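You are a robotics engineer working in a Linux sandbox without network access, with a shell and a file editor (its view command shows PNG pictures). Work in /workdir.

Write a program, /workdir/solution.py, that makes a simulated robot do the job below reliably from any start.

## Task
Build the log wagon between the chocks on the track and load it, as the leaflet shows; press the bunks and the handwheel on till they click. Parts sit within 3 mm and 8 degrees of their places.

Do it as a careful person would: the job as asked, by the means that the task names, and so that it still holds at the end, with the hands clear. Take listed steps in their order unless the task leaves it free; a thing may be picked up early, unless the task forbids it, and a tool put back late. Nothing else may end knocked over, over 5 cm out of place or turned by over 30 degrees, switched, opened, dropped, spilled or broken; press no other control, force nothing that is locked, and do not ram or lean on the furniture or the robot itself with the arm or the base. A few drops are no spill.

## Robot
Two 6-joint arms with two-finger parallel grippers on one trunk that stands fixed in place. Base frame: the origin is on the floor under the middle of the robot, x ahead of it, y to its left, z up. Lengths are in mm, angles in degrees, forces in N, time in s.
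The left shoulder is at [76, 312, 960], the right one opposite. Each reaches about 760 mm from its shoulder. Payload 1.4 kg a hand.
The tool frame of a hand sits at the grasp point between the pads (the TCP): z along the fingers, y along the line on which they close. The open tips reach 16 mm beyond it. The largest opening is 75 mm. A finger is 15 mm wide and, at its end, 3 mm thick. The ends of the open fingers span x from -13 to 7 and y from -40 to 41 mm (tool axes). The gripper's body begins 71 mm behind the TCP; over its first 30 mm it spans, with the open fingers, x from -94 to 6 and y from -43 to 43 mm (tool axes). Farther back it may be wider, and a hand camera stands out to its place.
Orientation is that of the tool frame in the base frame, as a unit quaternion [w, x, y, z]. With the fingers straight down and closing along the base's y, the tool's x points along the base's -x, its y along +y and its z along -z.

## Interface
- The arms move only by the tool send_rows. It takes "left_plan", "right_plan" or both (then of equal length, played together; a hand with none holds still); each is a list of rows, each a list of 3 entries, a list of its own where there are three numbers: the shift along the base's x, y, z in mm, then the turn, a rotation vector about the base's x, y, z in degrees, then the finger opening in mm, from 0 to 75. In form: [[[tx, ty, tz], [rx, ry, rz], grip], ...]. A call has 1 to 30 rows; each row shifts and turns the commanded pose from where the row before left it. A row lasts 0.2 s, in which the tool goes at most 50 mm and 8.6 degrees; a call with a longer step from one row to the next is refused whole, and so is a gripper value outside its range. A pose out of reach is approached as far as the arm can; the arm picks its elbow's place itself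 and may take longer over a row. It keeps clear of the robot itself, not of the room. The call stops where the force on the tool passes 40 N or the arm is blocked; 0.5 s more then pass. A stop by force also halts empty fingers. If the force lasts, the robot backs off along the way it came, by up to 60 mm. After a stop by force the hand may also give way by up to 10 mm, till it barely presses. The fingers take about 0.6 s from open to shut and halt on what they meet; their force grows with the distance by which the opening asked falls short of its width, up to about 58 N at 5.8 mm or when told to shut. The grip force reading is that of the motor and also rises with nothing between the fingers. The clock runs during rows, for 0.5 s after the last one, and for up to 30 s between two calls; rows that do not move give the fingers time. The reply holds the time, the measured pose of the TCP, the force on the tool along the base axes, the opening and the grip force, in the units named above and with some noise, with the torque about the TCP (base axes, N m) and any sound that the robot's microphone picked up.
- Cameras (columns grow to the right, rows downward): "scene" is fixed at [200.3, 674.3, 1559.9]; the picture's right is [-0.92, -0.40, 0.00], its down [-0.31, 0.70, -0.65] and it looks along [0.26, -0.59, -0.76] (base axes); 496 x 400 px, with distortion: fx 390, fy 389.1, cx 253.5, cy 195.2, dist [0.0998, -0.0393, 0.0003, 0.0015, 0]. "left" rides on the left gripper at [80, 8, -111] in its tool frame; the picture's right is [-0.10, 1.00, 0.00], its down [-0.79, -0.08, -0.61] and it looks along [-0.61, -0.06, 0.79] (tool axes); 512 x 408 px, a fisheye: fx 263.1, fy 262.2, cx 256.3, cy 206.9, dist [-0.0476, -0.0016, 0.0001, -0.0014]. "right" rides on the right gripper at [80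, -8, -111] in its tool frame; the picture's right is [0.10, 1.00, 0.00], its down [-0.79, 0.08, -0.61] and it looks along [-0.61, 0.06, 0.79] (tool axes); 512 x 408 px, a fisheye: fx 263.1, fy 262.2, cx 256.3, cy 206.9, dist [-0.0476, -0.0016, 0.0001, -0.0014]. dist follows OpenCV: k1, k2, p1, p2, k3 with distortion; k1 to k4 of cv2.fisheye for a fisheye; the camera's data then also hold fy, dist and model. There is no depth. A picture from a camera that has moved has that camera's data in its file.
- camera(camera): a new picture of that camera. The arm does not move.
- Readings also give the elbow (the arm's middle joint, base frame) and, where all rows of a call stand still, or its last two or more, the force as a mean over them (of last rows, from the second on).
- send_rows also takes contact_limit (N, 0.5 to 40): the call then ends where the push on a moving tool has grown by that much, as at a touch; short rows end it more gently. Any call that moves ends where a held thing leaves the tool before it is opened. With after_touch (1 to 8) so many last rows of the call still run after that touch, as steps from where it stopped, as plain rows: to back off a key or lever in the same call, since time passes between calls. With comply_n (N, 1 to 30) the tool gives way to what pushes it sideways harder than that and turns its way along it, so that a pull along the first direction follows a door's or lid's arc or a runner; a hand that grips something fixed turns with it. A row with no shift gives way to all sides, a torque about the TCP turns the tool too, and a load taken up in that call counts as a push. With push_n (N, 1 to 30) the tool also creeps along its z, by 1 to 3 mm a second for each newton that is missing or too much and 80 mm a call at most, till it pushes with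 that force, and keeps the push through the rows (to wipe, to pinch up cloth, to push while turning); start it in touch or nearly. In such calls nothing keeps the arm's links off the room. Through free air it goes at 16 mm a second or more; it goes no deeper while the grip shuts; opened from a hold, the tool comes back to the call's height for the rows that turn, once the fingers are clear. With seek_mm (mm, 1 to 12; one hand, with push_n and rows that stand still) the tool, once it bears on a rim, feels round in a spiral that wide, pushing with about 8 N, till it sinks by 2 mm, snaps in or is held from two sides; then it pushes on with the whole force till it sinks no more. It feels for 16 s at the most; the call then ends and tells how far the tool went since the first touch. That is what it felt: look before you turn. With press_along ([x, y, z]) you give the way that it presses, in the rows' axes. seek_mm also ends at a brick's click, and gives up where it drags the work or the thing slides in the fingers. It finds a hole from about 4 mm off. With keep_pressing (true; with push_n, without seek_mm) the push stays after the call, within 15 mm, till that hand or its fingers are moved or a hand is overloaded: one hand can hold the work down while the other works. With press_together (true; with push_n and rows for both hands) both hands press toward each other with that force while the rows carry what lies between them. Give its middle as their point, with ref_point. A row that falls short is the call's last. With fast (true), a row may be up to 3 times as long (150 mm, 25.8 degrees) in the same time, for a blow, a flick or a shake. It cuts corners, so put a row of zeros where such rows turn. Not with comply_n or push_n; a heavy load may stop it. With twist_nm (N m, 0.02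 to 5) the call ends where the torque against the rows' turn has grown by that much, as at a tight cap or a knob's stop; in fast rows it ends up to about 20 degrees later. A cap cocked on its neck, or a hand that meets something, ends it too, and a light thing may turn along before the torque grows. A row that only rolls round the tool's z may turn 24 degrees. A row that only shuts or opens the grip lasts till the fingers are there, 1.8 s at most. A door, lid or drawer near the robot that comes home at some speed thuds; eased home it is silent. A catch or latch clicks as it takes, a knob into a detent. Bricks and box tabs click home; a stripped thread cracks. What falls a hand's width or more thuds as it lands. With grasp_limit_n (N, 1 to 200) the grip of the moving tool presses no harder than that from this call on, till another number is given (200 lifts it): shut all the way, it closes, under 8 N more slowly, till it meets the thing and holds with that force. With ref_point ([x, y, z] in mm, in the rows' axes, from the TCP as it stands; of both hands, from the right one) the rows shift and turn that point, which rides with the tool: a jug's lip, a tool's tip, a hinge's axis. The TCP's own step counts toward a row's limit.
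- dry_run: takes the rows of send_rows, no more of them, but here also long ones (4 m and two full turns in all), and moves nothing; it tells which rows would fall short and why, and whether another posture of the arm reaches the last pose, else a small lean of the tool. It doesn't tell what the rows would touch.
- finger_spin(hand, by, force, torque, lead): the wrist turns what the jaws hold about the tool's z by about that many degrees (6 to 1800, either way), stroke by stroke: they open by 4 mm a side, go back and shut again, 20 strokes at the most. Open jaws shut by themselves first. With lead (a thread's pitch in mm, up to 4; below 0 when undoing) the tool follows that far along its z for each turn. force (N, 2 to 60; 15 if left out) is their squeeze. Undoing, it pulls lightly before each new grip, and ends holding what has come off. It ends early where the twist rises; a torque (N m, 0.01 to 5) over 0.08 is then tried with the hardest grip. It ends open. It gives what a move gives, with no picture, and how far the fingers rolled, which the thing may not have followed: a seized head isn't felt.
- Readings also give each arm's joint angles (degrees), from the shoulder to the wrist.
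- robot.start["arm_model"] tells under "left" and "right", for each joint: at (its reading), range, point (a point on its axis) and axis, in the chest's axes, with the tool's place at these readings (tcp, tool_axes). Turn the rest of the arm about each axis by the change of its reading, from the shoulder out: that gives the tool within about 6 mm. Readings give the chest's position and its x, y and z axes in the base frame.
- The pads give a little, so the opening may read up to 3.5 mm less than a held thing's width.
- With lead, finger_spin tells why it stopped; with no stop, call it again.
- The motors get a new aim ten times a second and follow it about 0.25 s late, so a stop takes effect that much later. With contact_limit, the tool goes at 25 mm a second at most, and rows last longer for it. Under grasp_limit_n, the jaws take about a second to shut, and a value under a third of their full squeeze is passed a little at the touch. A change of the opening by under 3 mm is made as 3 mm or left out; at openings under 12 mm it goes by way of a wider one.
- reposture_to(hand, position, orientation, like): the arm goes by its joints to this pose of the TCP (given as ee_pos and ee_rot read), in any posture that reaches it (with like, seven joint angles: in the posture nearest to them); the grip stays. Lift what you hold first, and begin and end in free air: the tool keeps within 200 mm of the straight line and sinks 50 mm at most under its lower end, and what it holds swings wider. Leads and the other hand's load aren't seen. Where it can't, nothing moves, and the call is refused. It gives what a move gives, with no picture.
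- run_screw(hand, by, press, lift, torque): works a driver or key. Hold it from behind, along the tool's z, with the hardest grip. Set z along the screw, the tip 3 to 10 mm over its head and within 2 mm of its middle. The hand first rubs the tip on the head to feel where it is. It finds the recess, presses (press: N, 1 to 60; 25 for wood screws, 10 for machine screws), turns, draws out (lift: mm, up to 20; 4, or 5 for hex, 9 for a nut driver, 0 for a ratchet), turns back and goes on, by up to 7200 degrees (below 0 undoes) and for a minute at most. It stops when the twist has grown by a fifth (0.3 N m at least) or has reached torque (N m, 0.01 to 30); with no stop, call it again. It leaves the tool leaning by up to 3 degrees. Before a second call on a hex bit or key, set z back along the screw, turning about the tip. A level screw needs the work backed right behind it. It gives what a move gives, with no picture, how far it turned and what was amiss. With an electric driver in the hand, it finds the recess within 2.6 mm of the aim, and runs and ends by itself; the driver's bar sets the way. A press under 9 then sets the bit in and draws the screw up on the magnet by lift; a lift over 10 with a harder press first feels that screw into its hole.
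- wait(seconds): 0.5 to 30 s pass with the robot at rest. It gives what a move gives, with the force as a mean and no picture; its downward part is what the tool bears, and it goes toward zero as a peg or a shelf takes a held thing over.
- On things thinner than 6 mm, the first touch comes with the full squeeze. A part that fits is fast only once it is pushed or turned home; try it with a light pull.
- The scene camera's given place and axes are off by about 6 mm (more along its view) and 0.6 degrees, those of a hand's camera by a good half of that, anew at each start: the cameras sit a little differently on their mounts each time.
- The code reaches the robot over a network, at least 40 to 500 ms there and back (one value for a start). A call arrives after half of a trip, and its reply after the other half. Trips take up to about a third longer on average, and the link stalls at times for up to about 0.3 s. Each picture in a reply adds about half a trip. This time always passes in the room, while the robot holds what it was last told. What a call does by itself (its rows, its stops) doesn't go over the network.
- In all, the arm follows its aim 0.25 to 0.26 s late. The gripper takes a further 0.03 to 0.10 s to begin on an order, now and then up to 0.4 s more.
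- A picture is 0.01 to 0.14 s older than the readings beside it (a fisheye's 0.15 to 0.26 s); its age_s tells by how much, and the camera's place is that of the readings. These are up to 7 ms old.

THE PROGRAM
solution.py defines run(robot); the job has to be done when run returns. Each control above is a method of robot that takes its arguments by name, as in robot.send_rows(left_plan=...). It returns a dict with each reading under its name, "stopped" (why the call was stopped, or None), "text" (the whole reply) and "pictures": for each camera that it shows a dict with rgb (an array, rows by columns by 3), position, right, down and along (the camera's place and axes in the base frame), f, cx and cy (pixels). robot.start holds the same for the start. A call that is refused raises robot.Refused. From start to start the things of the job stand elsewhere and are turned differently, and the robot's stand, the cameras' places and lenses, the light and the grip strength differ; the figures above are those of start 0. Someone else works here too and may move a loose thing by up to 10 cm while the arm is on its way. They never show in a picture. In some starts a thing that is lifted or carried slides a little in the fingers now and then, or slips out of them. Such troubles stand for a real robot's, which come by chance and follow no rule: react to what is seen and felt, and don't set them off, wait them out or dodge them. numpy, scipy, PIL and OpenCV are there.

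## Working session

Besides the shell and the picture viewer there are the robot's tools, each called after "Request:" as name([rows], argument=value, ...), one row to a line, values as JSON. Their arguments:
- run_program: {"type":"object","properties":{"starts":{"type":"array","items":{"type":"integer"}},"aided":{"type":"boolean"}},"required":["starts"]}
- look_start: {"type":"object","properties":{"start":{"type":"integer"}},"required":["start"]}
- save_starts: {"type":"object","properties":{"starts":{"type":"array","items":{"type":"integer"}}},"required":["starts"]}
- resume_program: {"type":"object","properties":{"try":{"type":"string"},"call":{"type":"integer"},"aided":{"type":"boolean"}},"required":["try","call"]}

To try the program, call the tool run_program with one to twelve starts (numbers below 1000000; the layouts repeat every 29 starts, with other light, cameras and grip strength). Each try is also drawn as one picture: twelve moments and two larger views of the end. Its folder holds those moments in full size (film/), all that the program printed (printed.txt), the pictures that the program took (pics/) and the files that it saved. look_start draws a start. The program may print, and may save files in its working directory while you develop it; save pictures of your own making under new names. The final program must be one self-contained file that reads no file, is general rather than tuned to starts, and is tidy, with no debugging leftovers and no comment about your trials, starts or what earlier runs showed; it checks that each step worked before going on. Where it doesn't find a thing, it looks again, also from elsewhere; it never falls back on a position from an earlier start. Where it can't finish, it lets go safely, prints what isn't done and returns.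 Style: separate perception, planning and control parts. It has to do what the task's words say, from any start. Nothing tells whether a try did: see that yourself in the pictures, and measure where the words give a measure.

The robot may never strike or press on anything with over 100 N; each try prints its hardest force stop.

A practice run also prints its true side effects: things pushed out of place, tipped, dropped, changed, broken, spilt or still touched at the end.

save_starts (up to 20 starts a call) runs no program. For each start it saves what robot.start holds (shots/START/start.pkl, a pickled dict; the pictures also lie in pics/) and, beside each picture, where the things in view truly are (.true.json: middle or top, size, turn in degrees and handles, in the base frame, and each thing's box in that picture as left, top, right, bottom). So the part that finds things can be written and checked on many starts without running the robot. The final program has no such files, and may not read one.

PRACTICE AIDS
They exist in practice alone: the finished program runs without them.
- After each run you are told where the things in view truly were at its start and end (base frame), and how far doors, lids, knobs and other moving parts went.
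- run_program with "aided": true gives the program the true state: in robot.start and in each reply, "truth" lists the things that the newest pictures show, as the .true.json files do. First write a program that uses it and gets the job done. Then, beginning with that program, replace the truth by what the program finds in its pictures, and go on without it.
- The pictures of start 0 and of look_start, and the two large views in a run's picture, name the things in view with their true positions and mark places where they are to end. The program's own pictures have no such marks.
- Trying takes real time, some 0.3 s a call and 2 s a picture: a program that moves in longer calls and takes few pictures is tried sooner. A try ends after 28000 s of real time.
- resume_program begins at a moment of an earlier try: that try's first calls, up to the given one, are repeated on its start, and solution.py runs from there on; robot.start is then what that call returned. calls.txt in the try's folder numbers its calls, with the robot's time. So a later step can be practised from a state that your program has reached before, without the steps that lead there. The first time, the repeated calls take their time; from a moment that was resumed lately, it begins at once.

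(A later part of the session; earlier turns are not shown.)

```bash
cd /workdir && cat src/20_parts.py src/22_find.py
```

```text
# ======================================================================================================
# The kit: shapes of the things, and their places on the wagon
# ======================================================================================================

BOARD_Z = 8.0
AXLE_X = 52.0
AXLE_Z = 42.0
SEAT_Z = 9.5
DECK_Z = 41.0
STAFF = (98.0, -26.0)


def both_ways(half):
    return -half, half


def track_shape():
    parts = [box(both_ways(140), both_ways(55), (0, 10.5))]
    parts += [box(28.1 * (k - 4.5) + np.array([-6, 6]), both_ways(46), (9, 14)) for k in range(10)]
    for side in SIDES:
        rail = 24 * side + np.array([-1.4, 1.4])
        parts.append(box(both_ways(140), rail, (13, 26)))
        parts += [box(a * AXLE_X + b * np.array([14.3, 19]), rail, (25, 32)) for a in SIDES for b in SIDES]
    return Shape(union(parts), 5.0)


def frame_shape():
    parts = [box(both_ways(93), both_ways(7), (29.5, DECK_Z)), cylinder((*STAFF, 40), (*STAFF, 71), 2.5)]
    for s in SIDES:
        parts += [box(both_ways(93), (30 * s, 38 * s), (29.5, DECK_Z)), box((92 * s, 104 * s), both_ways(38), (23, DECK_Z)),
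                  box((43 * s, 61 * s), both_ways(31), (29.5, DECK_Z)), box((48 * s, 56 * s), both_ways(12), (40, 49)),
                  box((100 * s, 124 * s), both_ways(10), (20, 23.01)), box((110.3 * s, 117.7 * s), both_ways(3.7), (22, 29))]
        for r in SIDES:
            parts.append(box((41 * s, 63 * s), (30 * r, 37 * r), (SEAT_Z + 3, 30)))
            parts += [box(AXLE_X * s + k * np.array([3.5, 11]), (30 * r, 37 * r), (0, 14)) for k in SIDES]
    return Shape(union(parts), 3.5)


def wheelset_shape():
    parts = [cylinder((0, -38, 0), (0, 38, 0), 3)]
    for s in SIDES:
        parts += [cylinder((0, a * s, 0), (0, b * s, 0), r) for a, b, r in ((20.3, 21.2, 18), (21, 27.6, 16))]
    return Shape(union(parts), 3.0, rings=[((0, 27.9 * s, 0), 13.2, s * EY) for s in SIDES])


def coupler_shape():
    return Shape(union([box((-19.6, -2.6), both_ways(8.8), (0, 9.9)), box((-4, 8), both_ways(3.9), (1, 8.3)),
                        box((7.2, 12.5), both_ways(7.6), (1, 11.8)), box((12, 19.8), (2.5, 7.6), (1, 11.8)),
                        box((16.7, 19.8), (-2.6, 3.5), (1, 11.8))]), 1.8)


def handwheel_shape():
    hub = cylinder((0, 0, 0), (0, 0, 12.5), 4.4)
    return Shape(hub + cylinder((0, 0, 10), (0, 0, 11.5), 12.8), 2.0, rings=[((0, 0, 11.5), 10.2, EZ)])


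def bunk_shape():
    holes = [((0, 35 * s, 14), 3.15, EZ) for s in SIDES]
    return Shape(box(both_ways(9), both_ways(44), (0, 14)), 3.0, rings=holes)


def stake_shape():
    return Shape(cylinder((0, 0, 9), (0, 0, 60), 3.6) + cylinder((0, 0, 0), (0, 0, 10), 2.8), 2.0)


def log_shape():
    return Shape(cylinder((-75, 0, 0), (75, 0, 0), 15), 4.0)


def frame_board_shape():
    return Shape(box(both_ways(90), both_ways(145), (0, BOARD_Z)) + box((39.6, 57.5), (-138, 5), (7, 20)), 6.0)


def log_board_shape():
    return Shape(box(both_ways(110), both_ways(145), (0, BOARD_Z)), 6.0)


def leaflet_shape():
    lean = pose((-97, 0, 0), about(EY, 27.5))
    return Shape(box((0, 150), both_ways(210), (0, 297)).at(lean), 9.0, box((0, 0.8), both_ways(210), (0, 297)).at(lean))


PAD = np.array([0.5, 0.0, 10.5])
Grip = collections.namedtuple("Grip", "pose width cost fitting")


def grips(width, closing, down, points, leans, both_hands=False, fitting=True, cost=0.0):
    """Ways to hold a part, with the middle of the pads at each point, the first being the best.

    A lean turns the hand about the line on which it closes, its camera going down. Only a fitting grip
    serves to put the part in its place."""
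    found = []
    for sign, (rank, point), lean in itertools.product(SIDES if both_hands else (1,), enumerate(points), leans):
        y = sign * np.array(closing, float)
        rot = np.array([np.cross(y, down), y, down]).T @ about(EY, -lean)
        found.append(Grip(pose(point - rot @ PAD, rot), width, cost + 0.25 * rank + ((lean - 10) / 28) ** 2, fitting))
    return found


def turnings(axis, step, flip=None):
    spins = [spun(axis, angle) for angle in range(0, 360, step)]
    return spins if flip is None else spins + [spun(flip, 180) @ spin for spin in spins]


class Kind:
    """A kind of part: its shape, the turns that leave it the same, how to hold it, and how deep it goes in."""

    def __init__(self, name, shape, symmetries=(np.eye(4),), ways=(), depth=0.0, centre=(0, 0, 0)):
        self.name, self.shape, self.depth, self.centre = name, shape, depth, np.array(centre, float)
        self.symmetries, self.grips = np.array(symmetries), list(ways)


LEANS = (*range(-40, 40, 10), *range(35, 66, 5))
TRACK = Kind("track", track_shape(), turnings(EZ, 180))
LEAFLET = Kind("leaflet", leaflet_shape(), centre=(-90, 0, 15))
FRAME_BOARD = Kind("frame board", frame_board_shape())
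LOG_BOARD = Kind("log board", log_board_shape(), turnings(EZ, 180))
WHEELSET = Kind("wheelset", wheelset_shape(), turnings(EY, 10, EZ),
                grips(6, EX, -EZ, [(0, y, 0) for y in (0, 4, -4, 8, -8)], range(0, 56, 5)), 8)
FRAME = Kind("frame", frame_shape(), ways=grips(14, EY, -EZ, [(x, 0, 35) for x in (0, 14, -14)], LEANS, True),
             depth=14, centre=(0, 0, 35.5))
COUPLER = Kind("coupler", coupler_shape(), depth=6, centre=(0, 0, 6),
               ways=grips(17.6, EY, -EZ, [(x, 0, z) for z in (7.3, 8.5, 9.7) for x in (-9, -6)], LEANS, True)
               + grips(39.4, EX, -EZ, [(0, 2.5, z) for z in (7.5, 9.7)], LEANS, True, fitting=False, cost=1.0))
BUNK = Kind("bunk", bunk_shape(), turnings(EZ, 180),
            grips(18, EX, -EZ, [(0, y, z) for y in (0, 12, -12) for z in (8.5, 10.5)], LEANS), 8, (0, 0, 7))
HANDWHEEL = Kind("handwheel", handwheel_shape(), turnings(EZ, 10),
                 grips(26, EY, -EZ, [(0, 0, 9.5), (0, 0, 11)], LEANS), 9, (0, 0, 6.5))
STAKE = Kind("stake", stake_shape(), turnings(EZ, 10), grips(7.8, EY, -EZ, [(0, 0, 46), (0, 0, 53)], LEANS), 9, (0, 0, 30))
LOG = Kind("log", log_shape(), turnings(EX, 10, EZ),
           grips(30, EY, -EZ, [(x, 0, z) for x in (0, 14, -14) for z in (0.5, 2.5)], range(-30, 51, 10)), 10)


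class Thing:
    """A thing in the room. One that sits on another goes along with it."""

    def __init__(self, kind, t, carrier=None):
        self.kind, self.carrier, self.done = kind, carrier, False
        self.pose = t

    @property
    def pose(self):
        return self.own if self.carrier is None else self.carrier.pose @ self.own

    @pose.setter
    def pose(self, t):
        self.own = t if self.carrier is None else inverse(self.carrier.pose) @ t

    @property
    def centre(self):
        return apply(self.pose, self.kind.centre)

    @property
    def solids(self):
        return self.kind.shape.body.at(self.pose)

    def mount_on(self, carrier):
        t = self.pose
        self.carrier = carrier
        self.pose = t
# ======================================================================================================
# Perception: finding things
# ======================================================================================================

# Colours beside the mat's, as (log red/green, log blue/green, log green): in the light, in shade, and their spread.
PAINTS = {"mat": ((0.0, 0.0, 0.2), (0.04, -0.03, -0.8), 0.06), "board": ((0.5, -0.09, 0.5), (0.55, -0.2, -0.6), 0.028),
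          "oak": ((0.6, -0.22, 0.25), (0.68, -0.45, -0.8), 0.028), "bark": ((0.57, -0.01, -0.3), (0.65, -0.25, -1.4), 0.028),
          "red": ((0.98, 0.05, -0.5), (1.22, -0.33, -1.8), 0.09), "black": ((0.46, 0.11, -0.6), (0.55, -0.2, -1.6), 0.035),
          "brass": ((0.42, -0.33, -0.3), (0.64, -1.0, -0.2), 0.06), "steel": ((0.39, 0.16, 0.7), (0.42, 0.08, -0.45), 0.035)}


def paint_shares(view):
    """For each paint a picture of how likely each pixel is to show it (0 to 255)."""
    logs = np.log(view.tone + 3)
    logs -= np.median(logs[view.mat], 0) if view.mat.sum() > 500 else np.log([82, 116, 92], dtype=np.float32)
    colour = np.stack([logs[..., 0] - logs[..., 1], 0.6 * (logs[..., 2] - logs[..., 1]), 0.2 * logs[..., 1]])
    grain = (0.5 * view.noise / (view.tone[..., 1] + 3)) ** 2
    odds = {}
    for name, (lit, shaded, spread) in PAINTS.items():
        lit, shaded = np.float32([lit, shaded]) * np.float32([1, 0.6, 0.2])
        off, way = colour - lit[:, None, None], shaded - lit
        off -= np.clip(np.tensordot(way / (way @ way), off, 1), 0, 1) * way[:, None, None]
        odds[name] = (1 + (off ** 2).sum(0) / (spread ** 2 + grain) / 6) ** -5
    total = sum(odds.values()) + 0.03
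    odds["dark"] = odds["bark"] + odds["black"]
    return {name: (255 * value / total).astype(np.uint8) for name, value in odds.items()}


def open_sight(view):
    """A picture that is 255 where the camera sees past its own hand."""
    rays = view.lens.pixel_rays[2::4, 2::4]
    points = apply(view.pose, 400 * rays.reshape(-1, 3))
    free = view.shows(view.project(points)) & ~view.fingers_hide(points)
    free = cv2.erode(255 * free.reshape(rays.shape[:2]).astype(np.uint8), np.ones((2, 2), np.uint8))
    return cv2.resize(free, (view.lens.width, view.lens.height))


def evidence(views, points, paint):
    """How far the views agree that each point has the paint (0 to 1), and how many of them see it."""
    padded = np.resize(points, (len(points) // 500 + 1, 500, 3)).astype(np.float32)
    total, seen = 0.0, 0.0
    for view in views:
        if view.paints is None:
            view.paints, view.sight = paint_shares(view), open_sight(view)
        local = (padded - view.pose[:3, 3].astype(np.float32)) @ view.pose[:3, :3].astype(np.float32)
        pixels = view.lens.project(local)
        weight = sample(view.sight, pixels) / (255 + (local ** 2).sum(2) ** 2 / 1e8)
        total, seen = total + weight * sample(view.paints[paint], pixels) / 255, seen + weight
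    return (total / (seen + 0.3)).ravel()[:len(points)], seen.ravel()[:len(points)]


def scattered(body, grain, low, high, count):
    """Points, spread evenly, whose distance from the body lies between low and high."""
    hull = sharp_edges(body, 10.0)[:, 0]
    axes = [np.arange(a - high, b + high, grain * 0.7) for a, b in zip(hull.min(0), hull.max(0))]
    points = np.stack(np.meshgrid(*axes), -1).reshape(-1, 3)
    distance = body.distance(points)
    return thinned(points[(distance > low) & (distance < high)], count)


def painted(body, paint, grain, count, halo=0.6):
    """Marks that tell a body of one paint: points within it that have the paint, and points round it that don't."""
    return [(scattered(body, grain, -99, -0.25 * grain, count), paint, 1.0),
            (scattered(body, grain, 1.5 * grain, 2.2 * grain, count), paint, -halo)]


def edging(half_x, half_y, z, count=40):
    """Marks that tell a slab on the mat by its rim."""
    def rim(grown, height):
        x, y = half_x + grown, half_y + grown
        corners = np.array([(x, y, height), (-x, y, height), (-x, -y, height), (x, -y, height)])
        return np.concatenate([np.linspace(corners[k - 1], corners[k], count // 4, endpoint=False) for k in range(4)])

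    return [(rim(9, 0), "mat", 0.6), (rim(-6, z), "mat", -0.6)]


def stances(tilts, step, sweep=360):
    """Turns of a thing that stands at each (axis, angle) of tilt and faces each way."""
    return [about(EZ, yaw) @ about(axis, angle) for axis, angle in tilts for yaw in range(0, sweep, step)]


def rolls(kind, axis, angles):
    return [pose(kind.centre) @ spun(axis, angle) @ pose(-kind.centre) for angle in angles]


Look = collections.namedtuple("Look", "grain marks stances likenesses play least")
LEVEL = [(EX, 0)]
RAILS = np.array([(x, 24 * side, 25) for x in np.linspace(-130, 130, 14) for side in SIDES])
RIM = circle(np.array([0, 0, 10.5]), 11.7, 6.0)[0]
LOOKS = {
    TRACK: Look(5, edging(140, 55, 10) + [(RAILS, "brass", 1.0)], stances(LEVEL, 3, 180), [np.eye(4)], 0.01, 0.35),
    LEAFLET: Look(7, edging(97, 210, 1), [about(EZ, yaw) for yaw in range(-15, 16, 3)], [np.eye(4)], 0.5, 0.25),
    LOG_BOARD: Look(6, edging(110, 145, 8) + [(edging(98, 133, 8)[1][0], "board", 0.5)], stances(LEVEL, 3, 180),
                    [np.eye(4)], 0.01, 0.35),
    FRAME_BOARD: Look(6, edging(90, 145, 8) + [(edging(86, 141, 8)[1][0], "board", 0.5)], stances(LEVEL, 3, 180),
                      turnings(EZ, 180), 0.01, 0.35),
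    FRAME: Look(4, painted(union(box(both_ways(100), y, (31, 42)) for y in ((-38, -30), (-7, 7), (30, 38))), "red", 4, 45)
                + [(np.array([(98 * s, y, 38) for s in SIDES for y in (-20, 20)]), "red", 0.3)],
                stances(LEVEL, 4, 180), turnings(EZ, 180), 8, 0.45),
    LOG: Look(4, painted(LOG.shape.body, "dark", 4, 30), stances(LEVEL, 6, 180) + stances([(EY, 12)], 8), [np.eye(4)], 8, 0.4),
    STAKE: Look(2.5, painted(cylinder((0, 0, 10), (0, 0, 60), 3.6), "black", 2.5, 16),
                [np.eye(3)] + stances([(EY, 12)], 60) + stances([(EY, a) for a in (65, 78, 90, 102)], 9),
                [np.eye(4), *rolls(STAKE, EX, [180])], 10, 0.45),
    COUPLER: Look(2.5, painted(COUPLER.shape.body, "black", 2.5, 20), stances(LEVEL, 12, 180) + stances([(EY, 20)], 15),
                  [flip @ roll for flip in turnings(EZ, 180) for roll in rolls(COUPLER, EX, (0, 90, 180, 270))], 15, 0.45),
    HANDWHEEL: Look(2.5, [(np.r_[RIM, [(0, 0, 11), (0, 0, 8)]], "brass", 1.0), (RIM * [1.7, 1.7, 1], "brass", -1.0)],
                    [np.eye(3)] + stances([(EY, 35)], 45), [np.eye(4), pose((0, 0, 20.5), about(EX, 180))], 15, 0.35),
    BUNK: Look(3, painted(BUNK.shape.body, "oak", 3, 26), stances(LEVEL, 8, 180) + stances([(EX, 10), (EX, 22)], 8),
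               rolls(BUNK, EY, (0, 25, -25, 65, -65, 90, -90, 180)), 12, 0.45),
    WHEELSET: Look(2.5, [(np.array([(0, y, 1) for y in (-35, -31, -16, -8, 0, 8, 16, 31, 35)]), "steel", 0.8),
                         (np.array([(x, 24.5 * s, 15 - abs(x) / 4) for s in SIDES for x in (-5, 0, 5)]), "steel", 0.4),
                         (np.array([(x, y, 1) for x in (-9, 9) for y in (-10, 0, 10)]), "steel", -0.8),
                         (np.array([(0, y, z) for y in (-44, 44) for z in (0, 9)] + [(0, 0, 12)]), "steel", -0.5)],
                   stances(LEVEL, 10, 180) + stances([(EX, a) for a in (12, 25)], 10)
                   + stances([(EX, a) for a in (45, 68, 85)], 18), [np.eye(4)], 12, 0.33),
}


def likely_poses(kind, views, low, high, taken, count):
    """Poses at which the paints tell of such a thing, the likeliest first.

    Its origin is sought between low and high in x and y, its lowest point between them in z."""
    look = LOOKS[kind]
    marks = np.concatenate([points for points, _, _ in look.marks])
    margin = np.linalg.norm(marks, axis=1).max() + look.grain
    lifts = np.array([-(kind.shape.hull @ rot[2]).min() * (look.play >= 1) for rot in look.stances])
    heights = np.array([marks @ rot[2] + lift for rot, lift in zip(look.stances, lifts)])
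    corner = np.r_[low[:2] - margin, low[2] + min(heights.min(), lifts.min()) - 2 * look.grain]
    top = np.r_[high[:2] + margin, high[2] + max(heights.max(), lifts.max()) + 2 * look.grain]
    x, y, z = (np.arange(a, b + look.grain, look.grain) for a, b in zip(corner, top))
    grid = np.stack(np.meshgrid(z, y, x, indexing="ij")[::-1], -1).reshape(-1, 3)
    volumes = {paint: evidence(views, grid, paint)[0] for paint in {paint for _, paint, _ in look.marks}}
    for volume in volumes.values() if len(taken) else ():
        lit = np.nonzero(volume > 0.15)[0]
        for part in np.array_split(lit, len(lit) // 4000 + 1):
            volume[part[taken.distance(grid[part]) < 1.5]] = 0
    layer, strides = len(x) * len(y), np.array([1, len(x), len(x) * len(y)])
    best, which, level = np.full(layer, -9.0, np.float32), np.zeros(layer, int), np.zeros(layer, int)
    for k, (rot, lift) in enumerate(zip(look.stances, lifts)):
        first, last = np.round((np.array([low[2], high[2]]) + lift - z[0]) / look.grain).astype(int)
        score = np.zeros((last + 1 - first) * layer, np.float32)
        for points, paint, weight in look.marks:
            starts = first * layer + np.round(points @ rot.T / look.grain).astype(int) @ strides
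            total = np.zeros_like(score)
            for start in starts:
                total += volumes[paint][start:start + len(score)]
            score += np.float32(weight / len(points)) * total
        score = score.reshape(-1, layer)
        better = score.max(0) > best
        best[better], which[better], level[better] = score.max(0)[better], k, first + score[:, better].argmax(0)
    best[~((grid[:layer, :2] >= low[:2]) & (grid[:layer, :2] <= high[:2])).all(1)] = -9
    found = []
    while len(found) < count and best.max() > max(0.08, 0.4 * found[0][0] if found else 0):
        cell = best.argmax()
        found.append((best[cell], pose(grid[cell + level[cell] * layer], look.stances[which[cell]])))
        best[np.linalg.norm(grid[:layer, :2] - grid[cell, :2], axis=1) < max(3 * look.grain, 0.3 * margin)] = -9
    return [t for _, t in found]


def paint_score(kind, t, views):
    return sum(weight * evidence(views, apply(t, points), paint)[0].mean() for points, paint, weight in LOOKS[kind].marks)


def best_views(views, point, count=5):
    """The nearest and surest views that show a point."""
    point = np.array([point])
    showing = [view for view in views if view.shows(view.project(point))[0] and not view.fingers_hide(point)[0]]
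    return sorted(showing, key=lambda view: np.linalg.norm(view.pose[:3, 3] - point) + 250 * view.doubt(point[0]))[:count]


def refine(kind, t, views, screens):
    """The best fit of the kind's shape near a likely pose, or near one that looks alike."""
    look = LOOKS[kind]
    prior = spread_prior([2 * look.grain] * 2 + [min(look.play, 2 * look.grain), look.play, look.play, 12])
    if look.play < 1:
        t = pose((*t[:2, 3], MAT_Z), t[:3, :3])
    guesses = [t @ alike for alike in look.likenesses if kind is not STAKE or (t @ alike)[2, 2] > -0.5]
    fits = [fit_shape(kind.shape, guess, views[:3], prior, (6, 4, 3), screens) for guess in guesses]
    fits = sorted(fits, key=lambda fit: -fit.support)[:3]
    fits = [fit_shape(kind.shape, fit.pose, views, prior, (4, 3, 2, 1.5, 1.5), screens) for fit in fits]
    return max(fits, key=lambda fit: fit.support)


def find(kind, views, low, high, count, others):
    """Up to so many things of a kind between two corners, apart from the other things' solids."""
    low, high, rated = np.array(low, float), np.array(high, float), []
    for t in likely_poses(kind, views, low, high, others, 2 * count + 2):
        near = best_views(views, apply(t, kind.centre))
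        if len(near) >= 2:
            fit = refine(kind, t, near, others.near(t[:3, 3], 220))
            fit.paint = paint_score(kind, fit.pose, near)
            rated.append((fit.support + 0.5 * fit.paint, fit))
    found = []
    for _, fit in sorted(rated, key=lambda entry: -entry[0]):
        inside = apply(fit.pose, LOOKS[kind].marks[0][0])
        if len(found) < count and fit.support > LOOKS[kind].least and (others.distance(inside) < 0).mean() < 0.2:
            found.append(fit)
            others = others + kind.shape.body.at(fit.pose)
    find.rated = rated
    return found
```

```bash
cd /workdir && cat src/24_scene.py src/30_arm.py src/40_paths.py
```

```text
# ======================================================================================================
# Perception: what is known of the room
# ======================================================================================================

LANDMARKS = (TRACK, FRAME_BOARD, LOG_BOARD, LEAFLET)
FIXED = (0.15, 0.15, 0.15, 0.05, 0.05, 0.05)
RESTING = (3, 3, 0.7, 1.5, 1.5, 6)
SEATED = (1.0, 1.0, 0.5, 0.5, 0.5, 1.0)
IN_HAND = (2, 0.5, 2, 1.5, 5, 1.5)


class Scene:
    """The things, the latest views of them, and the parts of the room that the arms keep out of."""

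    def __init__(self):
        self.things, self.views, self.origin = [], collections.deque(maxlen=20), None
        self.room = box((150, 1500), (-900, 900), (600, 850)) + box((570, 1500), (-300, 330), (600, 1050))

    def of(self, *kinds):
        return [thing for thing in self.things if thing.kind in kinds]

    def solids(self, *but):
        return union(thing.solids for thing in self.things if thing not in but)

    def screens(self, thing):
        return self.solids(thing).near(thing.centre, 240)

    def adjust(self, priors, views):
        """Fits the things and the views together, with the help of the landmarks that the views show."""
        landmarks = [thing for thing in self.of(*LANDMARKS)
                     if min(thing.solids.distance(np.array([view.pose[:3, 3] for view in views]))) < 260]
        priors = {thing: spread_prior(FIXED) for thing in landmarks} | priors
        return adjust(priors, views, {thing: self.screens(thing) for thing in priors}) if priors else {}

    def follow(self, thing, views, spread, axes):
        """The best fit of a thing near where it was, starting from there and from round about."""
        prior, screens, first = spread_prior(spread, axes), self.screens(thing), thing.pose
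        loose = np.array(spread) * [1, 1, 1, *[np.pi / 180] * 3] * (np.array(spread) >= [2, 2, 2, 4, 4, 4])
        steps = [np.zeros(6)] + [np.kron(np.eye(2), axes) @ (size * step) for step in np.diag(loose) if step.any()
                                 for size in (-2.5, -1, 1, 2.5)]
        fits = [fit_shape(thing.kind.shape, nudged(first, step), views, prior, (5, 4, 3, 2), screens) for step in steps]

        def merit(fit):
            return fit.support - 0.002 * difference(fit.pose, first) @ prior @ difference(fit.pose, first)

        fits = sorted(fits, key=merit)[-2:]
        return max((fit_shape(thing.kind.shape, fit.pose, views, prior, (3, 2, 1.5), screens) for fit in fits), key=merit)
# ======================================================================================================
# The arms' geometry, and how their true poses differ from their readings
# ======================================================================================================

JOINTS = [0, 1, 3, 4, 5, 6]


def read_pose(reading, side):
    w, x, y, z = reading[side + "_ee_rot"]
    return pose(reading[side + "_ee_pos"], Rotation.from_quat([x, y, z, w]).as_matrix())


class Kinematics:
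    """Six joints: one upright, three parallel, and two that cross in the wrist."""

    def __init__(self, start, side):
        model = start["arm_model"][side]
        chest = pose(start["chest position"], np.array(start["chest axes"]).T)
        self.rest = np.array(model["at"])[JOINTS]
        self.limits = np.array(model["range"])[JOINTS]
        self.points = apply(chest, np.array(model["point"])[JOINTS])
        self.axes = unit(np.array(model["axis"])[JOINTS] @ chest[:3, :3].T)
        self.tool = chest @ pose(model["tcp"], np.array(model["tool_axes"]).T)
        self.tool[:3, :3] = Rotation.from_matrix(self.tool[:3, :3]).as_matrix()
        self.wrist = self.points[5] + self.axes[5] * ((self.points[4] - self.points[5]) @ self.axes[5])
        self.plane = np.cross(self.axes[0], self.axes[1]) + 1j * self.axes[0]
        self.links = np.diff(self.points[1:4] @ self.plane)
        self.straight = self.rest[2] + np.degrees(np.angle(self.links[0] / self.links[1]))

    def chain(self, q):
        """Tool poses, and the joints' points and axes, for an array of joint angles."""
        q = np.radians(np.asarray(q, float) - self.rest)
        t = np.broadcast_to(np.eye(4), q.shape[:-1] + (4, 4))
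        points, axes = [], []
        for k in range(6):
            points.append(t[..., :3, :3] @ self.points[k] + t[..., :3, 3])
            axes.append(t[..., :3, :3] @ self.axes[k])
            step = np.zeros(t.shape) + np.eye(4)
            step[..., :3, :3] = turns(self.axes[k], q[..., k])
            step[..., :3, 3] = self.points[k] - step[..., :3, :3] @ self.points[k]
            t = t @ step
        return t @ self.tool, np.stack(points, -2), np.stack(axes, -2)

    def forward(self, q):
        return self.chain(q)[0]

    def solve(self, t):
        """Joint angles, elbow up, for an array of tool poses; the elbow is straight where one is too far."""
        def angle(axis, a, b):
            return np.arctan2(np.cross(a, b) @ axis, (a * b).sum(-1) - (a @ axis) * (b @ axis))

        up, normal, bend, roll = self.axes[[0, 1, 4, 5]]
        move = np.asarray(t) @ inverse(self.tool)
        wrist = move[..., :3, :3] @ self.wrist + move[..., :3, 3] - self.points[0]
        swing = angle(up, self.wrist - self.points[0], wrist)
        back = turns(up, -swing)
        wrist, rot = (back @ wrist[..., None])[..., 0] + self.points[0], back @ move[..., :3, :3]
        rest = angle(bend, normal, roll)
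        flex = np.sign(rest) * np.arccos(np.clip(rot @ roll @ normal, -1, 1)) - rest
        pitch = angle(normal, turns(bend, flex) @ roll, rot @ roll)
        twist = angle(roll, bend, turns(bend, -flex) @ turns(normal, -pitch) @ rot @ bend)
        target = (wrist - turns(normal, pitch) @ (self.wrist - self.points[3]) - self.points[1]) @ self.plane
        a, b = self.links
        cosine = (np.abs(target) ** 2 - abs(a) ** 2 - abs(b) ** 2) / (2 * abs(a * b))
        elbow = np.angle(a / b) + np.arccos(np.clip(cosine, -1, 1))
        shoulder = np.angle(target / (a + b * np.exp(1j * elbow)))
        change = np.stack([swing, shoulder, elbow, pitch - shoulder - elbow, flex, twist], -1)
        middle = self.limits.mean(1)
        return middle + wrapped(self.rest + np.degrees(change) - middle)

    def spare(self, q):
        """Degrees left to the nearest joint limit; a nearly straight elbow counts as one."""
        low = np.maximum(self.limits[:, 0], [-180, -180, self.straight + 10, -180, 20, -180])
        high = np.minimum(self.limits[:, 1], [180, 180, 180, 180, 160, 180])
        return np.minimum(q - low, high - q).min(-1)


class Calibration:
    """Learns, picture by picture, where an arm's camera truly is when the motors give a reading.

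    The state holds the joints' offsets, their sag under gravity, the offset of the mat's coordinates,
    an error of the camera's mount, and a remainder that holds only near the present posture."""

    MASSES = (1.5, 1.0, 0.5, 0.4, 0.7)
    REMAINDER = np.r_[[1.0] * 3, np.radians([0.3] * 3)]
    ORIGIN = slice(12, 15)

    def __init__(self, kinematics):
        self.kinematics, self.mount, self.posture = kinematics, np.eye(4), None
        self.state = np.r_[np.zeros(6), 0, 0.03, 0.08, 0.4, 0.6, 0, np.zeros(15)]
        spread = np.r_[0.5, 0.6, 0.45, 2.5, 2.2, 2.6, 0.01, 0.05, 0.07, 0.35, 0.9, 0.6, 20, 20, 2,
                       [0.5] * 3, np.radians([0.5] * 3), self.REMAINDER]
        self.covariance = np.diag(spread ** 2)

    def _gravity(self, tool, points, axes):
        centres = [*(points[1:4] + points[2:5]) / 2, points[5], apply(tool, (-45, 0, -90))]
        return np.array([sum(axes[j] @ np.cross(centres[k] - points[j], -9.81e-3 * self.MASSES[k] * EZ)
                             for k in range(max(j - 1, 0), 5)) for j in range(6)])

    def _near(self, q):
        return 1.0 if self.posture is None else np.exp(-(np.linalg.norm(q - self.posture) / 45) ** 2)

    def _predict(self, read):
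        """The camera's pose at a reading of the tool's pose, and its derivative by the state."""
        q = self.kinematics.solve(read)
        plain = self.kinematics.chain(q)
        load = self._gravity(*plain)
        tool, points, axes = self.kinematics.chain(q + self.state[:6] + self.state[6:12] * load)
        camera = tool @ inverse(plain[0]) @ read @ self.mount @ nudged(np.eye(4), self.state[15:21])
        joints = np.radians(np.c_[np.cross(axes, camera[:3, 3] - points), axes].T)
        jacobian = np.c_[joints, joints * load, np.eye(6, 3), np.kron(np.eye(2), camera[:3, :3]), np.eye(6)]
        return nudged(shifted(camera, self.state[self.ORIGIN]), self._near(q) * self.state[21:]), jacobian

    def tool(self, read):
        return self._predict(read)[0] @ inverse(self.mount)

    def reading_for(self, tool):
        read = tool
        for _ in range(3):
            read = read @ inverse(self.tool(read)) @ tool
        return read

    def expect(self, read):
        """The camera's pose at this reading, with its covariance."""
        q = self.kinematics.solve(read)
        kept = 0.95 * self._near(q)
        self.state[21:] *= kept / 0.95
        self.covariance[21:] *= kept
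        self.covariance[:, 21:] *= kept
        self.covariance[21:, 21:] += np.diag((1 - kept ** 2) * self.REMAINDER ** 2)
        self.posture = q
        camera, jacobian = self._predict(read)
        return camera, jacobian @ self.covariance @ jacobian.T

    def learn(self, read, camera, covariance):
        """Takes in the camera's pose and its covariance, as they are once a picture has been fitted."""
        state, spread = self.state.copy(), self.covariance
        for _ in range(3):
            expected, jacobian = self._predict(read)
            before = jacobian @ spread @ jacobian.T
            gain = spread @ jacobian.T @ np.linalg.inv(before)
            self.state = state + gain @ (difference(camera, expected) + jacobian @ (self.state - state))
        values, vectors = np.linalg.eigh(before - covariance)
        self.covariance = spread - gain @ (vectors * np.maximum(values, 0)) @ vectors.T @ gain.T
# ======================================================================================================
# Planning: room for the arm
# ======================================================================================================

DOWN = np.diag([-1.0, 1.0, -1.0])


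def finger_spheres():
    """Rows of (x, distance from the pad's plane, z, radius, margin) that fill a finger."""
    rows, z = [], Fingers.Z[-1] - 1.2
    while z > Fingers.Z[0]:
        radius = np.interp(z, Fingers.Z, Fingers.THICK) / 2
        front, back = Fingers.FRONT - radius, np.interp(z, Fingers.Z, Fingers.BACK) + radius
        margin = np.interp(z, (-40, 8), (2.5, 0.5))
        rows += [(x, radius, z, radius, margin) for x in np.linspace(back, front, int((front - back) / radius / 2) + 2)]
        z -= 1.7 * radius
    return np.array(rows)


FINGER_SPHERES = finger_spheres()


class Arm:
    """An arm as the planner sees it: true joint angles, in the mat's coordinates."""

    def __init__(self, start, side):
        self.side = side
        self.kinematics = Kinematics(start, side)
        self.calibration = Calibration(self.kinematics)

    @property
    def origin(self):
        return self.calibration.state[Calibration.ORIGIN]

    @property
    def mount(self):
        return self.calibration.mount

    @property
    def base(self):
        return self.kinematics.points[0] + self.origin

    def solve(self, tools):
        return self.kinematics.solve(pose(-self.origin) @ tools)

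    def forward(self, q):
        return pose(self.origin) @ self.kinematics.forward(q)

    def spare(self, q):
        return self.kinematics.spare(q - self.calibration.state[:6] * [0, 0, 0, 1, 1, 1])

    def spheres(self, q, opening):
        """Spheres that fill the arm at an array of postures: centres, radii, and the margins they want."""
        tool, points, axes = self.kinematics.chain(q)
        fingers = [FINGER_SPHERES * [1, side, 1, 1, 1] + [0, side * opening / 2, 0, 0, 0] for side in SIDES]
        lens = self.mount[:3, 3]
        body = [(x, y, -80, 13, 2) for x in np.linspace(-82, -6, 4) for y in np.linspace(-34, 34, 5)]
        body += [(-44, 0, z, 33, 4) for z in (-110, -135, -160)] + [(-80, 0, -102, 20, 3)]
        body += [(*p, 6, 3) for p in np.linspace((-5, 0, -125), lens - 12 * self.mount[:3, 2], 7)[:-1]]
        body += [(*lens - 12 * self.mount[:3, 2], 17, 2)]
        hand = np.concatenate([*fingers, body])
        centres = hand[:, :3] @ tool[..., :3, :3].swapaxes(-1, -2) + tool[..., None, :3, 3]
        links = [points[..., a, :] + share * (points[..., a + 1, :] - points[..., a, :])
                 for a in (1, 2) for share in np.linspace(0.2, 1, 5)]
        links += [points[..., 4, :], points[..., 4, :] - 30 * axes[..., 4, :]]
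        return (np.concatenate([centres, np.stack(links, -2)], -2) + self.origin,
                np.r_[hand[:, 3], [44] * 10, 36, 36], np.r_[hand[:, 4], [8] * 12])

    def solids(self, q, opening):
        """The arm as an obstacle for the other one."""
        tool, points, axes = self.kinematics.chain(q)
        hand = union([Fingers(opening).body, box((-95, 8), both_ways(max(opening / 2 + 26, 47)), (-95, -60)),
                      cylinder((-44, 0, -90), (-44, 0, -200), 34),
                      box((-20, 104), self.mount[1, 3] + np.array([-16, 16]), (-138, -100))])
        links = [cylinder(points[k] - 40 * unit(points[k + 1] - points[k]),
                          points[k + 1] + 40 * unit(points[k + 1] - points[k]), 45) for k in (1, 2)]
        links.append(cylinder(points[4] + 30 * axes[4], points[4] - 70 * axes[4], 36))
        return (hand.at(tool) + union(links)).at(pose(self.origin))

    def clearance(self, q, opening, obstacles, load=None):
        """Room (mm) beyond the margins, for each of a list of postures; load is points in the tool's axes."""
        centres, radii, margins = self.spheres(q, opening)
        need = radii + margins
        if load is not None:
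            tools = self.forward(q)
            centres = np.concatenate([centres, load @ tools[:, :3, :3].swapaxes(1, 2) + tools[:, None, :3, 3]], 1)
            need = np.r_[need, np.zeros(len(load))]
        room = np.full(len(q), 30.0)
        low, high = centres.min(0), centres.max(0)
        for group in np.array_split(np.argsort(need), 4):
            a, b = low[group].min(0), high[group].max(0)
            near = obstacles.near((a + b) / 2, np.linalg.norm(b - a) / 2 + need[group].max() + 30)
            distance = near.distance(centres[:, group].reshape(-1, 3)).reshape(len(q), -1)
            room = np.minimum(room, (distance - need[group]).min(1))
        return room


def plan_path(arm, start, goal, opening, obstacles, load=None):
    """Postures that lead from start to goal with room to spare, or None."""
    ends = np.array([start, goal])
    end_room = arm.clearance(ends, opening, obstacles, load)
    end_points = arm.forward(ends)[:, :3, 3]
    judged = {}

    def free(a, b):
        key = (*a, *b)
        if key not in judged:
            q = np.linspace(a, b, int(np.abs((b - a) * [1, 1, 0.7, 0.5, 0.5, 0.4]).max() / 1.5) + 2)
            away = np.linalg.norm(arm.forward(q)[:, None, :3, 3] - end_points, axis=2)
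            need = np.minimum((np.minimum(end_room, 0.5 * end_room) - 0.5 + 0.15 * away).min(1), 14)
            judged[key] = (arm.clearance(q, opening, obstacles, load) >= need).all()
        return judged[key]

    def raised(q):
        lifts = [(0, 0, 0), (-4, -2, 4), (-9, 0, 4), (-16, 5, 4), (-25, 16, 0), (-38, 32, 0), (-55, 50, 0)]
        limits = arm.kinematics.limits
        options = [q + [0, a, b, c, 0, 0] for a, b, c in lifts]
        for option in options[1:]:
            option[1:4] = np.clip(option[1:4], [-15, 35, limits[3, 0] + 8], [120, 135, limits[3, 1] - 8])
        return options

    routes = [[start, a, b, goal] for a in raised(start) for b in raised(goal)]
    routes.sort(key=lambda route: np.linalg.norm(np.diff(route, axis=0), axis=1).sum())
    for route in routes:
        if free(route[0], route[1]) and free(route[3], route[2]) and free(route[1], route[2]):
            return route[1:]
    return None


def plan_view(arm, target, opening, obstacles, distance, elevation, azimuths=(0,), screens=None, across=None):
    """A posture from which the camera sees the target from about one of those ways; azimuth 0 is from the shoulder.

    Nothing of the screens may stand in between, and a line of sight across the given one is preferred."""
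    bearing = np.degrees(np.arctan2(*(target - arm.base)[1::-1]))
    tools, costs = [], []
    asides = sorted({azimuth + aside for azimuth in azimuths for aside in (0, -20, 20, -40, 40)})
    for far, lower, aside in itertools.product((1.0, 1.2, 1.5, 1.9), (0, 10, 20, 32, -10), asides):
        heading = about(EZ, bearing + aside)
        sight = heading @ about(EY, elevation - lower) @ EX
        eye = target - far * distance * sight
        cost = 6 * (far - 1) + (lower / 16) ** 2 + (np.abs(aside - np.array(azimuths)).min() / 35) ** 2
        if screens is not None:
            cost += 12 * screens.hides(target + 9 * np.r_[np.eye(3), -np.eye(3)[:2]], eye).mean()
        if across is not None:
            cost += 5 * (sight @ across) ** 2
        for off in (12, 22, 32):
            rot = heading @ about(EY, elevation - lower - off - np.degrees(np.arcsin(arm.mount[2, 2]))) @ DOWN
            tools.append(pose(eye - rot @ arm.mount[:3, 3], rot))
            costs.append(cost + ((off - 22) / 16) ** 2)
    q = arm.solve(np.array(tools))
    order = np.argsort(costs)
    order = order[(arm.spare(q[order]) > 8) & (q[order, 2] < 140)]
    for batch in np.array_split(order, len(order) // 12 + 1) if len(order) else ():
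        roomy = batch[arm.clearance(q[batch], opening, obstacles) > 12]
        if len(roomy):
            return q[roomy[0]]
    return None
```

```bash
cd /workdir && cat src/42_grasps.py src/50_hand.py src/60_worker.py src/62_place.py
```

```text
# ======================================================================================================
# Planning: grasps
# ======================================================================================================

HOVER = 28.0
Site = collections.namedtuple("Site", "pose obstacles gap")
Hold = collections.namedtuple("Hold", "cost grip tool opening")
Transfer = collections.namedtuple("Transfer", "cost arm take put")


def way_out(tool):
    """The way in which open fingers leave a part: as nearly upward as their pads allow."""
    return unit(EZ - tool[:3, 1] * tool[2, 1])


def stretch_cost(arm, tools):
    """What it costs to have the tool at each pose and a little above it; infinite out of reach."""
    spare = np.minimum(*(arm.spare(arm.solve(pose(height * EZ) @ tools)) for height in (0, 18)))
    return np.where(spare > -2, (np.maximum(16 - spare, 0) / 9) ** 2, np.inf)


class Holds:
    """All ways for one arm to hold a part at a site; their room is worked out only when it is asked for."""

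    def __init__(self, arm, kind, site, ways):
        self.arm, self.kind, self.site, self.ways = arm, kind, site, ways
        self.tools = site.pose @ kind.symmetries @ np.array([grip.pose for grip in ways])[:, None]
        self.costs = np.full(self.tools.shape[:2], np.inf)
        upright = self.tools[..., 2, 2] < -0.3
        roll = np.degrees(np.arcsin(np.abs(self.tools[upright][:, 2, 1])))
        self.costs[upright] = stretch_cost(arm, self.tools[upright]) + (roll / 22) ** 2
        self.obstacles = site.obstacles + kind.shape.body.at(site.pose)
        self.known = {}

    def best(self, k):
        """The best hold with the k-th grip, or None."""
        if k not in self.known:
            self.known[k] = self._search(k)
        return self.known[k]

    def _search(self, k):
        order = np.argsort(self.costs[k])[:16]
        order = order[np.isfinite(self.costs[k, order])]
        grip, found = self.ways[k], None
        if not len(order):
            return None
        for play in (self.site.gap, 3.5) if self.site.gap > 3.5 else (self.site.gap,):
            opening, tools = max(min(grip.width + 2 * play, 75), 12.5), self.tools[k, order]
            rooms = self.arm.clearance(self.arm.solve(tools), opening, self.obstacles)
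            costs = self.costs[k, order] + (np.maximum(2.5 - rooms, 0) / 2) ** 2 + 0.3 * (self.site.gap - play)
            for j in np.argsort(costs):
                if rooms[j] < 0 or found is not None and costs[j] > found.cost:
                    continue
                way = [shifted(tools[j], way_out(tools[j]) * height) for height in (7, 15, HOVER)]
                if self.arm.clearance(self.arm.solve(np.array(way)), opening, self.obstacles).min() >= 0:
                    found = Hold(costs[j], grip, tools[j], opening)
        return found


def plan_transfer(arms, kind, source, target, fitting=True, limit=np.inf):
    """The best way to take a part at one site and put it down at another, or None."""
    ways = [grip for grip in kind.grips if grip.fitting or not fitting]
    options = []
    for arm in arms:
        takes, puts = Holds(arm, kind, source, ways), Holds(arm, kind, target, ways)
        least = takes.costs.min(1) + puts.costs.min(1) + [grip.cost for grip in ways]
        options += [(cost, k, takes, puts) for k, cost in enumerate(least) if cost < limit]
    best = None
    for least, k, takes, puts in sorted(options, key=lambda option: option[0]):
        if least >= limit:
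            break
        if puts.best(k) and takes.best(k):
            cost = ways[k].cost + takes.best(k).cost + puts.best(k).cost
            if cost < limit:
                best, limit = Transfer(cost, takes.arm, takes.best(k), puts.best(k)), cost
    return best
# ======================================================================================================
# Control: driving one arm
# ======================================================================================================

class Trouble(Exception):
    """A step did not work."""


class Link:
    """The robot, with its latest readings."""

    def __init__(self, robot):
        self.robot, self.reading = robot, robot.start

    def call(self, name, **arguments):
        try:
            reply = getattr(self.robot, name)(**arguments)
        except self.robot.Refused as refusal:
            raise Trouble(f"{name} was refused: {refusal}") from refusal
        if "left_ee_pos" in reply:
            self.reading = reply
        return reply


class Hand:
    """Moves an arm to true poses. The joints stick, so each is led by as much as it trails."""

    TRAIL = np.array([0.11, 0.28, 0.15, 0.68, 0.58, 0.6])

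    def __init__(self, link, side):
        self.link, self.side = link, side
        self.arm = Arm(link.reading, side)
        self.kinematics, self.calibration = self.arm.kinematics, self.arm.calibration
        self.aim = self.joints
        self.asked_opening = min(self.opening, 75.0)
        self.held, self.carrier = None, None
        picture = link.reading["pictures"][side]
        self.lens, self.mount_known = Lens(picture), False
        self.nominal_mount = self.calibration.mount = inverse(self.read) @ View(picture, self.lens, self.opening).pose

    @property
    def read(self):
        return read_pose(self.link.reading, self.side)

    @property
    def joints(self):
        return self.kinematics.solve(self.read)

    @property
    def tool(self):
        return self.calibration.tool(self.read)

    pose = tool

    @property
    def solids(self):
        return self.arm.solids(self.posture, self.opening)

    @property
    def load(self):
        return None if self.held is None else apply(self.held.own, self.held.kind.shape.skin)

    @property
    def posture(self):
        return self.arm.solve(self.tool)

    @property
    def opening(self):
        return self.link.reading[self.side + "_opening"]

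    @property
    def force(self):
        return np.array(self.link.reading[self.side + "_wrist_force"])

    def joints_for(self, tool):
        return self.kinematics.solve(self.calibration.reading_for(tool))

    def rows(self, aims):
        """Rows that take the commanded pose through these joint angles."""
        poses = self.kinematics.forward(np.array([self.aim, *aims]))
        steps = [difference(b, a) for a, b in zip(poses, poses[1:])]
        return [[step[:3].tolist(), np.degrees(step[3:]).tolist(), self.asked_opening] for step in steps]

    def send(self, rows, **options):
        return self.link.call("send_rows", **{self.side + "_plan": rows}, **options)

    def still(self, count=1):
        return [[[0.0] * 3, [0.0] * 3, self.asked_opening]] * count

    def follow(self, path, learn=True, **options):
        """Leads the joints through a list of readings; tells whether nothing stopped them."""
        path, before = np.array(path), self.joints
        steps = np.diff(path, axis=0, prepend=before[None])
        lead, aims = np.clip(self.aim - before, -self.TRAIL, self.TRAIL), []
        for q, step in zip(path, steps):
            share = np.clip(np.abs(step) / (0.25 * self.TRAIL), 0, 1)
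            lead = share * np.sign(step) * self.TRAIL + (1 - share) * 0.6 * lead
            aims.append(q + lead)
        low, high = self.kinematics.limits.T
        aims = np.clip(aims, np.maximum(low + 0.5, [-999, -999, self.kinematics.straight + 3, -999, -999, -999]), high - 0.5)
        for first in range(0, len(aims), 29):
            batch = aims[first:first + 29]
            last = first + 29 >= len(aims)
            reply = self.send(self.rows(batch) + self.still(last and not options), **options)
            if reply["stopped"] or "out of reach" in reply["text"]:
                self.aim = self.joints
                return False
            self.aim = batch[-1]
        if learn:
            now = self.joints
            moved = np.abs(now - before) > 0.3 * self.TRAIL
            expected = np.where(moved & (np.abs(lead) > 0.8 * self.TRAIL), now + lead,
                                np.clip(self.aim, now - self.TRAIL, now + self.TRAIL))
            surprise = gap(self.kinematics.forward(expected), self.kinematics.forward(self.aim))[0]
            self.aim = self.aim + np.interp(surprise, (1.5, 5), (0.4, 0.9)) * (expected - self.aim)
        return True

    def swing(self, route):
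        """Goes through true postures by the joints."""
        q = self.posture
        error = self.joints - q
        final = self.joints_for(self.arm.forward(route[-1])) - route[-1]
        path = []
        for goal in route:
            count = int(np.abs(goal - q).max() / 6) + 1
            while np.abs(goal - q).max() > 0.01:
                leg = np.linspace(q, goal, count + 1)
                poses = self.kinematics.forward(leg)
                if (np.array([gap(a, b) for a, b in zip(poses, poses[1:])]) < (32, 6.2)).all():
                    path += list(leg[1:])
                    break
                count += 1 + count // 5
            q = goal
        if len(path) > 1:
            path.insert(-1, 0.7 * path[-1] + 0.3 * path[-2])
        return not path or self.follow(np.array(path) + np.linspace(error, final, len(path) + 1)[1:])

    def line(self, tool, step=12.0, learn=True, **options):
        """Goes straight to a true pose."""
        first, last = self.read, self.calibration.reading_for(tool)
        length, angle = gap(last, first)
        count = int(max(length / step, angle / 4)) + 1
        poses = [nudged(first, difference(last, first) * (k + 1) / count) for k in range(count)]
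        return self.follow(self.kinematics.solve(np.array(poses)), learn, **options)

    def settle(self, tool, tolerance=0.6, point=(0, 0, 10), tries=6):
        """Brings a point of the tool to where it would be at this pose; gives the distance left."""
        for attempt in range(tries + 1):
            now = self.tool
            error = apply(tool, point) - apply(now, point)
            angle = gap(tool, now)[1]
            if attempt == tries or (np.linalg.norm(error) < tolerance and angle < 1.0):
                return np.linalg.norm(error)
            if angle > 0.7:
                self.follow([self.joints_for(tool)])
                continue
            q = self.joints
            read, points, axes = self.kinematics.chain(q)
            lever = np.cross(axes[:3], apply(read, point) - points[:3]).T
            step = np.linalg.solve(lever.T @ lever + 300 * np.eye(3), lever.T @ error)
            self.follow([q + np.r_[np.degrees(step), 0, 0, 0]])

    def set_opening(self, opening, force=None):
        self.asked_opening = float(np.clip(opening, 0, 75))
        self.send(self.still(2), **({"grasp_limit_n": force} if force else {}))
        return self.opening
# ======================================================================================================
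# Control: looking and moving with both arms
# ======================================================================================================

class Lost(Trouble):
    """A thing is not where it was."""

    def __init__(self, thing):
        super().__init__(f"the {thing.kind.name} is not where it was")
        self.thing = thing


class Worker:
    """Both hands, in the scene that they see."""

    def __init__(self, robot):
        self.link, self.scene = Link(robot), Scene()
        self.left, self.right = self.hands = [Hand(self.link, side) for side in ("left", "right")]

    def other(self, hand):
        return self.right if hand is self.left else self.left

    def obstacles(self, hand, *but):
        return self.scene.room + self.scene.solids(hand.held, *but) + self.other(hand).solids

    def snap(self, hand):
        """A new picture, taken at rest and placed by the mat's grid."""
        for _ in range(3):
            view = View(self.link.call("camera", camera=hand.side)["pictures"][hand.side], hand.lens, hand.opening)
            if gap(view.pose, hand.read @ hand.nominal_mount)[0] < 2:
                break
            self.link.call("wait", seconds=0.5)
        view.read, view.screens = hand.read, self.other(hand).solids
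        if not hand.mount_known:
            mount = measure_mount([view], hand.nominal_mount)
            if mount is not None:
                hand.calibration.mount, hand.mount_known = mount, True
        view.mount = hand.calibration.mount
        self.scene.origin = register(view, *hand.calibration.expect(view.read), self.scene.origin)
        self.scene.views.append(view)
        return view

    def look(self, hands, spreads=None):
        """Takes a picture with each hand and fits the given things anew. Gives those that didn't show."""
        views = {hand: self.snap(hand) for hand in hands}
        shots = list(views.values())
        for hand, view in views.items():
            if hand.held:
                hand.held.carrier, hand.held.own = view, inverse(view.mount) @ hand.held.own
        if min(view.share for view in shots) < 0.8 or not spreads:
            self.scene.adjust({}, shots)
        priors, missing = {}, []
        for thing, spread in (spreads or {}).items():
            axes = thing.carrier.tool[:3, :3] if thing.carrier in shots else np.eye(3)
            fit = self.scene.follow(thing, shots, spread, axes)
            if fit.support > LOOKS[thing.kind].least - 0.1:
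                thing.pose, priors[thing] = fit.pose, spread_prior(spread, axes)
            else:
                missing.append(thing)
        self.fits = self.scene.adjust(priors, shots) if priors else {}
        for hand, view in views.items():
            hand.calibration.learn(view.read, view.pose, view.covariance)
            if hand.held:
                hand.held.carrier, hand.held.own = hand, view.mount @ hand.held.own
        return missing

    def see(self, hands, spreads):
        """As look, but each of the things has to show."""
        for thing in self.look(hands, spreads):
            raise Lost(thing)

    def go(self, hand, posture):
        route = plan_path(hand.arm, hand.posture, posture, hand.opening, self.obstacles(hand), hand.load)
        if route is None:
            raise Trouble(f"no free way for the {hand.side} arm")
        if not hand.swing(route):
            raise Trouble(f"the {hand.side} arm was stopped on its way")

    def park(self, hand):
        posture = np.array([-25.0 if hand is self.left else 25.0, 5, 104, 60, 90, 0])
        if np.abs(hand.posture - posture).max() > 6:
            self.go(hand, posture)

    def face(self, hand, target, distance, elevation, azimuths=(0,), extra=Solids(), **sight):
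        """Brings the hand's camera to see a point; tells whether it could."""
        obstacles = self.obstacles(hand) + extra
        posture = plan_view(hand.arm, np.array(target, float), hand.opening, obstacles, distance, elevation, azimuths, **sight)
        if posture is not None:
            self.go(hand, posture)
        return posture is not None

    def take(self, hand, thing, hold, force=200):
        """Grasps a thing and lifts it clear."""
        grip = inverse(thing.pose) @ hold.tool

        def tool_at(height):
            tool = thing.pose @ grip
            return shifted(tool, way_out(tool) * height)

        hand.set_opening(hold.opening)
        self.go(hand, hand.arm.solve(tool_at(HOVER)))
        self.see([hand], {thing: RESTING})
        hand.line(tool_at(14))
        hand.settle(tool_at(14), 0.8)
        hand.line(tool_at(0))
        self.see([hand], {thing: RESTING})
        hand.settle(tool_at(0), 0.8)
        opening = hand.set_opening(0, force)
        if not -4.5 < opening - hold.grip.width < 2.5:
            raise Trouble(f"the fingers shut to {opening:.0f} mm on the {thing.kind.name}")
        thing.mount_on(hand)
        thing.own[1, 3] -= apply(thing.own, apply(grip, PAD))[1]
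        hand.held = thing
        hand.line(shifted(hand.tool, (thing.kind.depth + 16) * EZ), learn=False)
        self.see([hand], {thing: IN_HAND})
class Builder(Worker):
    """Puts parts in their places."""

    def watch(self, hand, point, tool):
        """Brings the other hand's camera to where it sees the point while this hand works there."""
        helper = self.other(hand)
        working = union(hand.arm.solids(hand.arm.solve(shifted(tool, height * EZ)), hand.opening + 16) for height in (0, 40))
        own_sight = unit(point - apply(tool, hand.arm.mount[:3, 3]))
        return self.face(helper, point, 190, 35, range(-60, 61, 20), working, screens=working, across=own_sight)

    def align(self, hand, carrier, place, height, eyes, tolerance, tries=4):
        """Brings the held part to a height over its place, by what the cameras see. Gives the error left."""
        part = hand.held
        for attempt in range(tries + 1):
            goal = carrier.pose @ pose(height * EZ) @ place
            if attempt:
                error = gap(part.pose, goal)
                if attempt == tries or (np.linalg.norm((part.pose - goal)[:2, 3]) < tolerance and error[1] < 1.5):
                    return error
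            else:
                hand.line(goal @ inverse(part.own))
            hand.settle(goal @ inverse(part.own), 0.6 * tolerance, part.own[:3, 3])
            self.see(eyes, {part: IN_HAND} | ({} if carrier.kind in LANDMARKS else {carrier: SEATED}))

    def let_go(self, hand, opening, carrier):
        part = hand.held
        part.mount_on(carrier)
        hand.held = None
        hand.set_opening(opening, 200)
        hand.line(shifted(hand.tool, way_out(hand.tool) * HOVER), learn=False)
```

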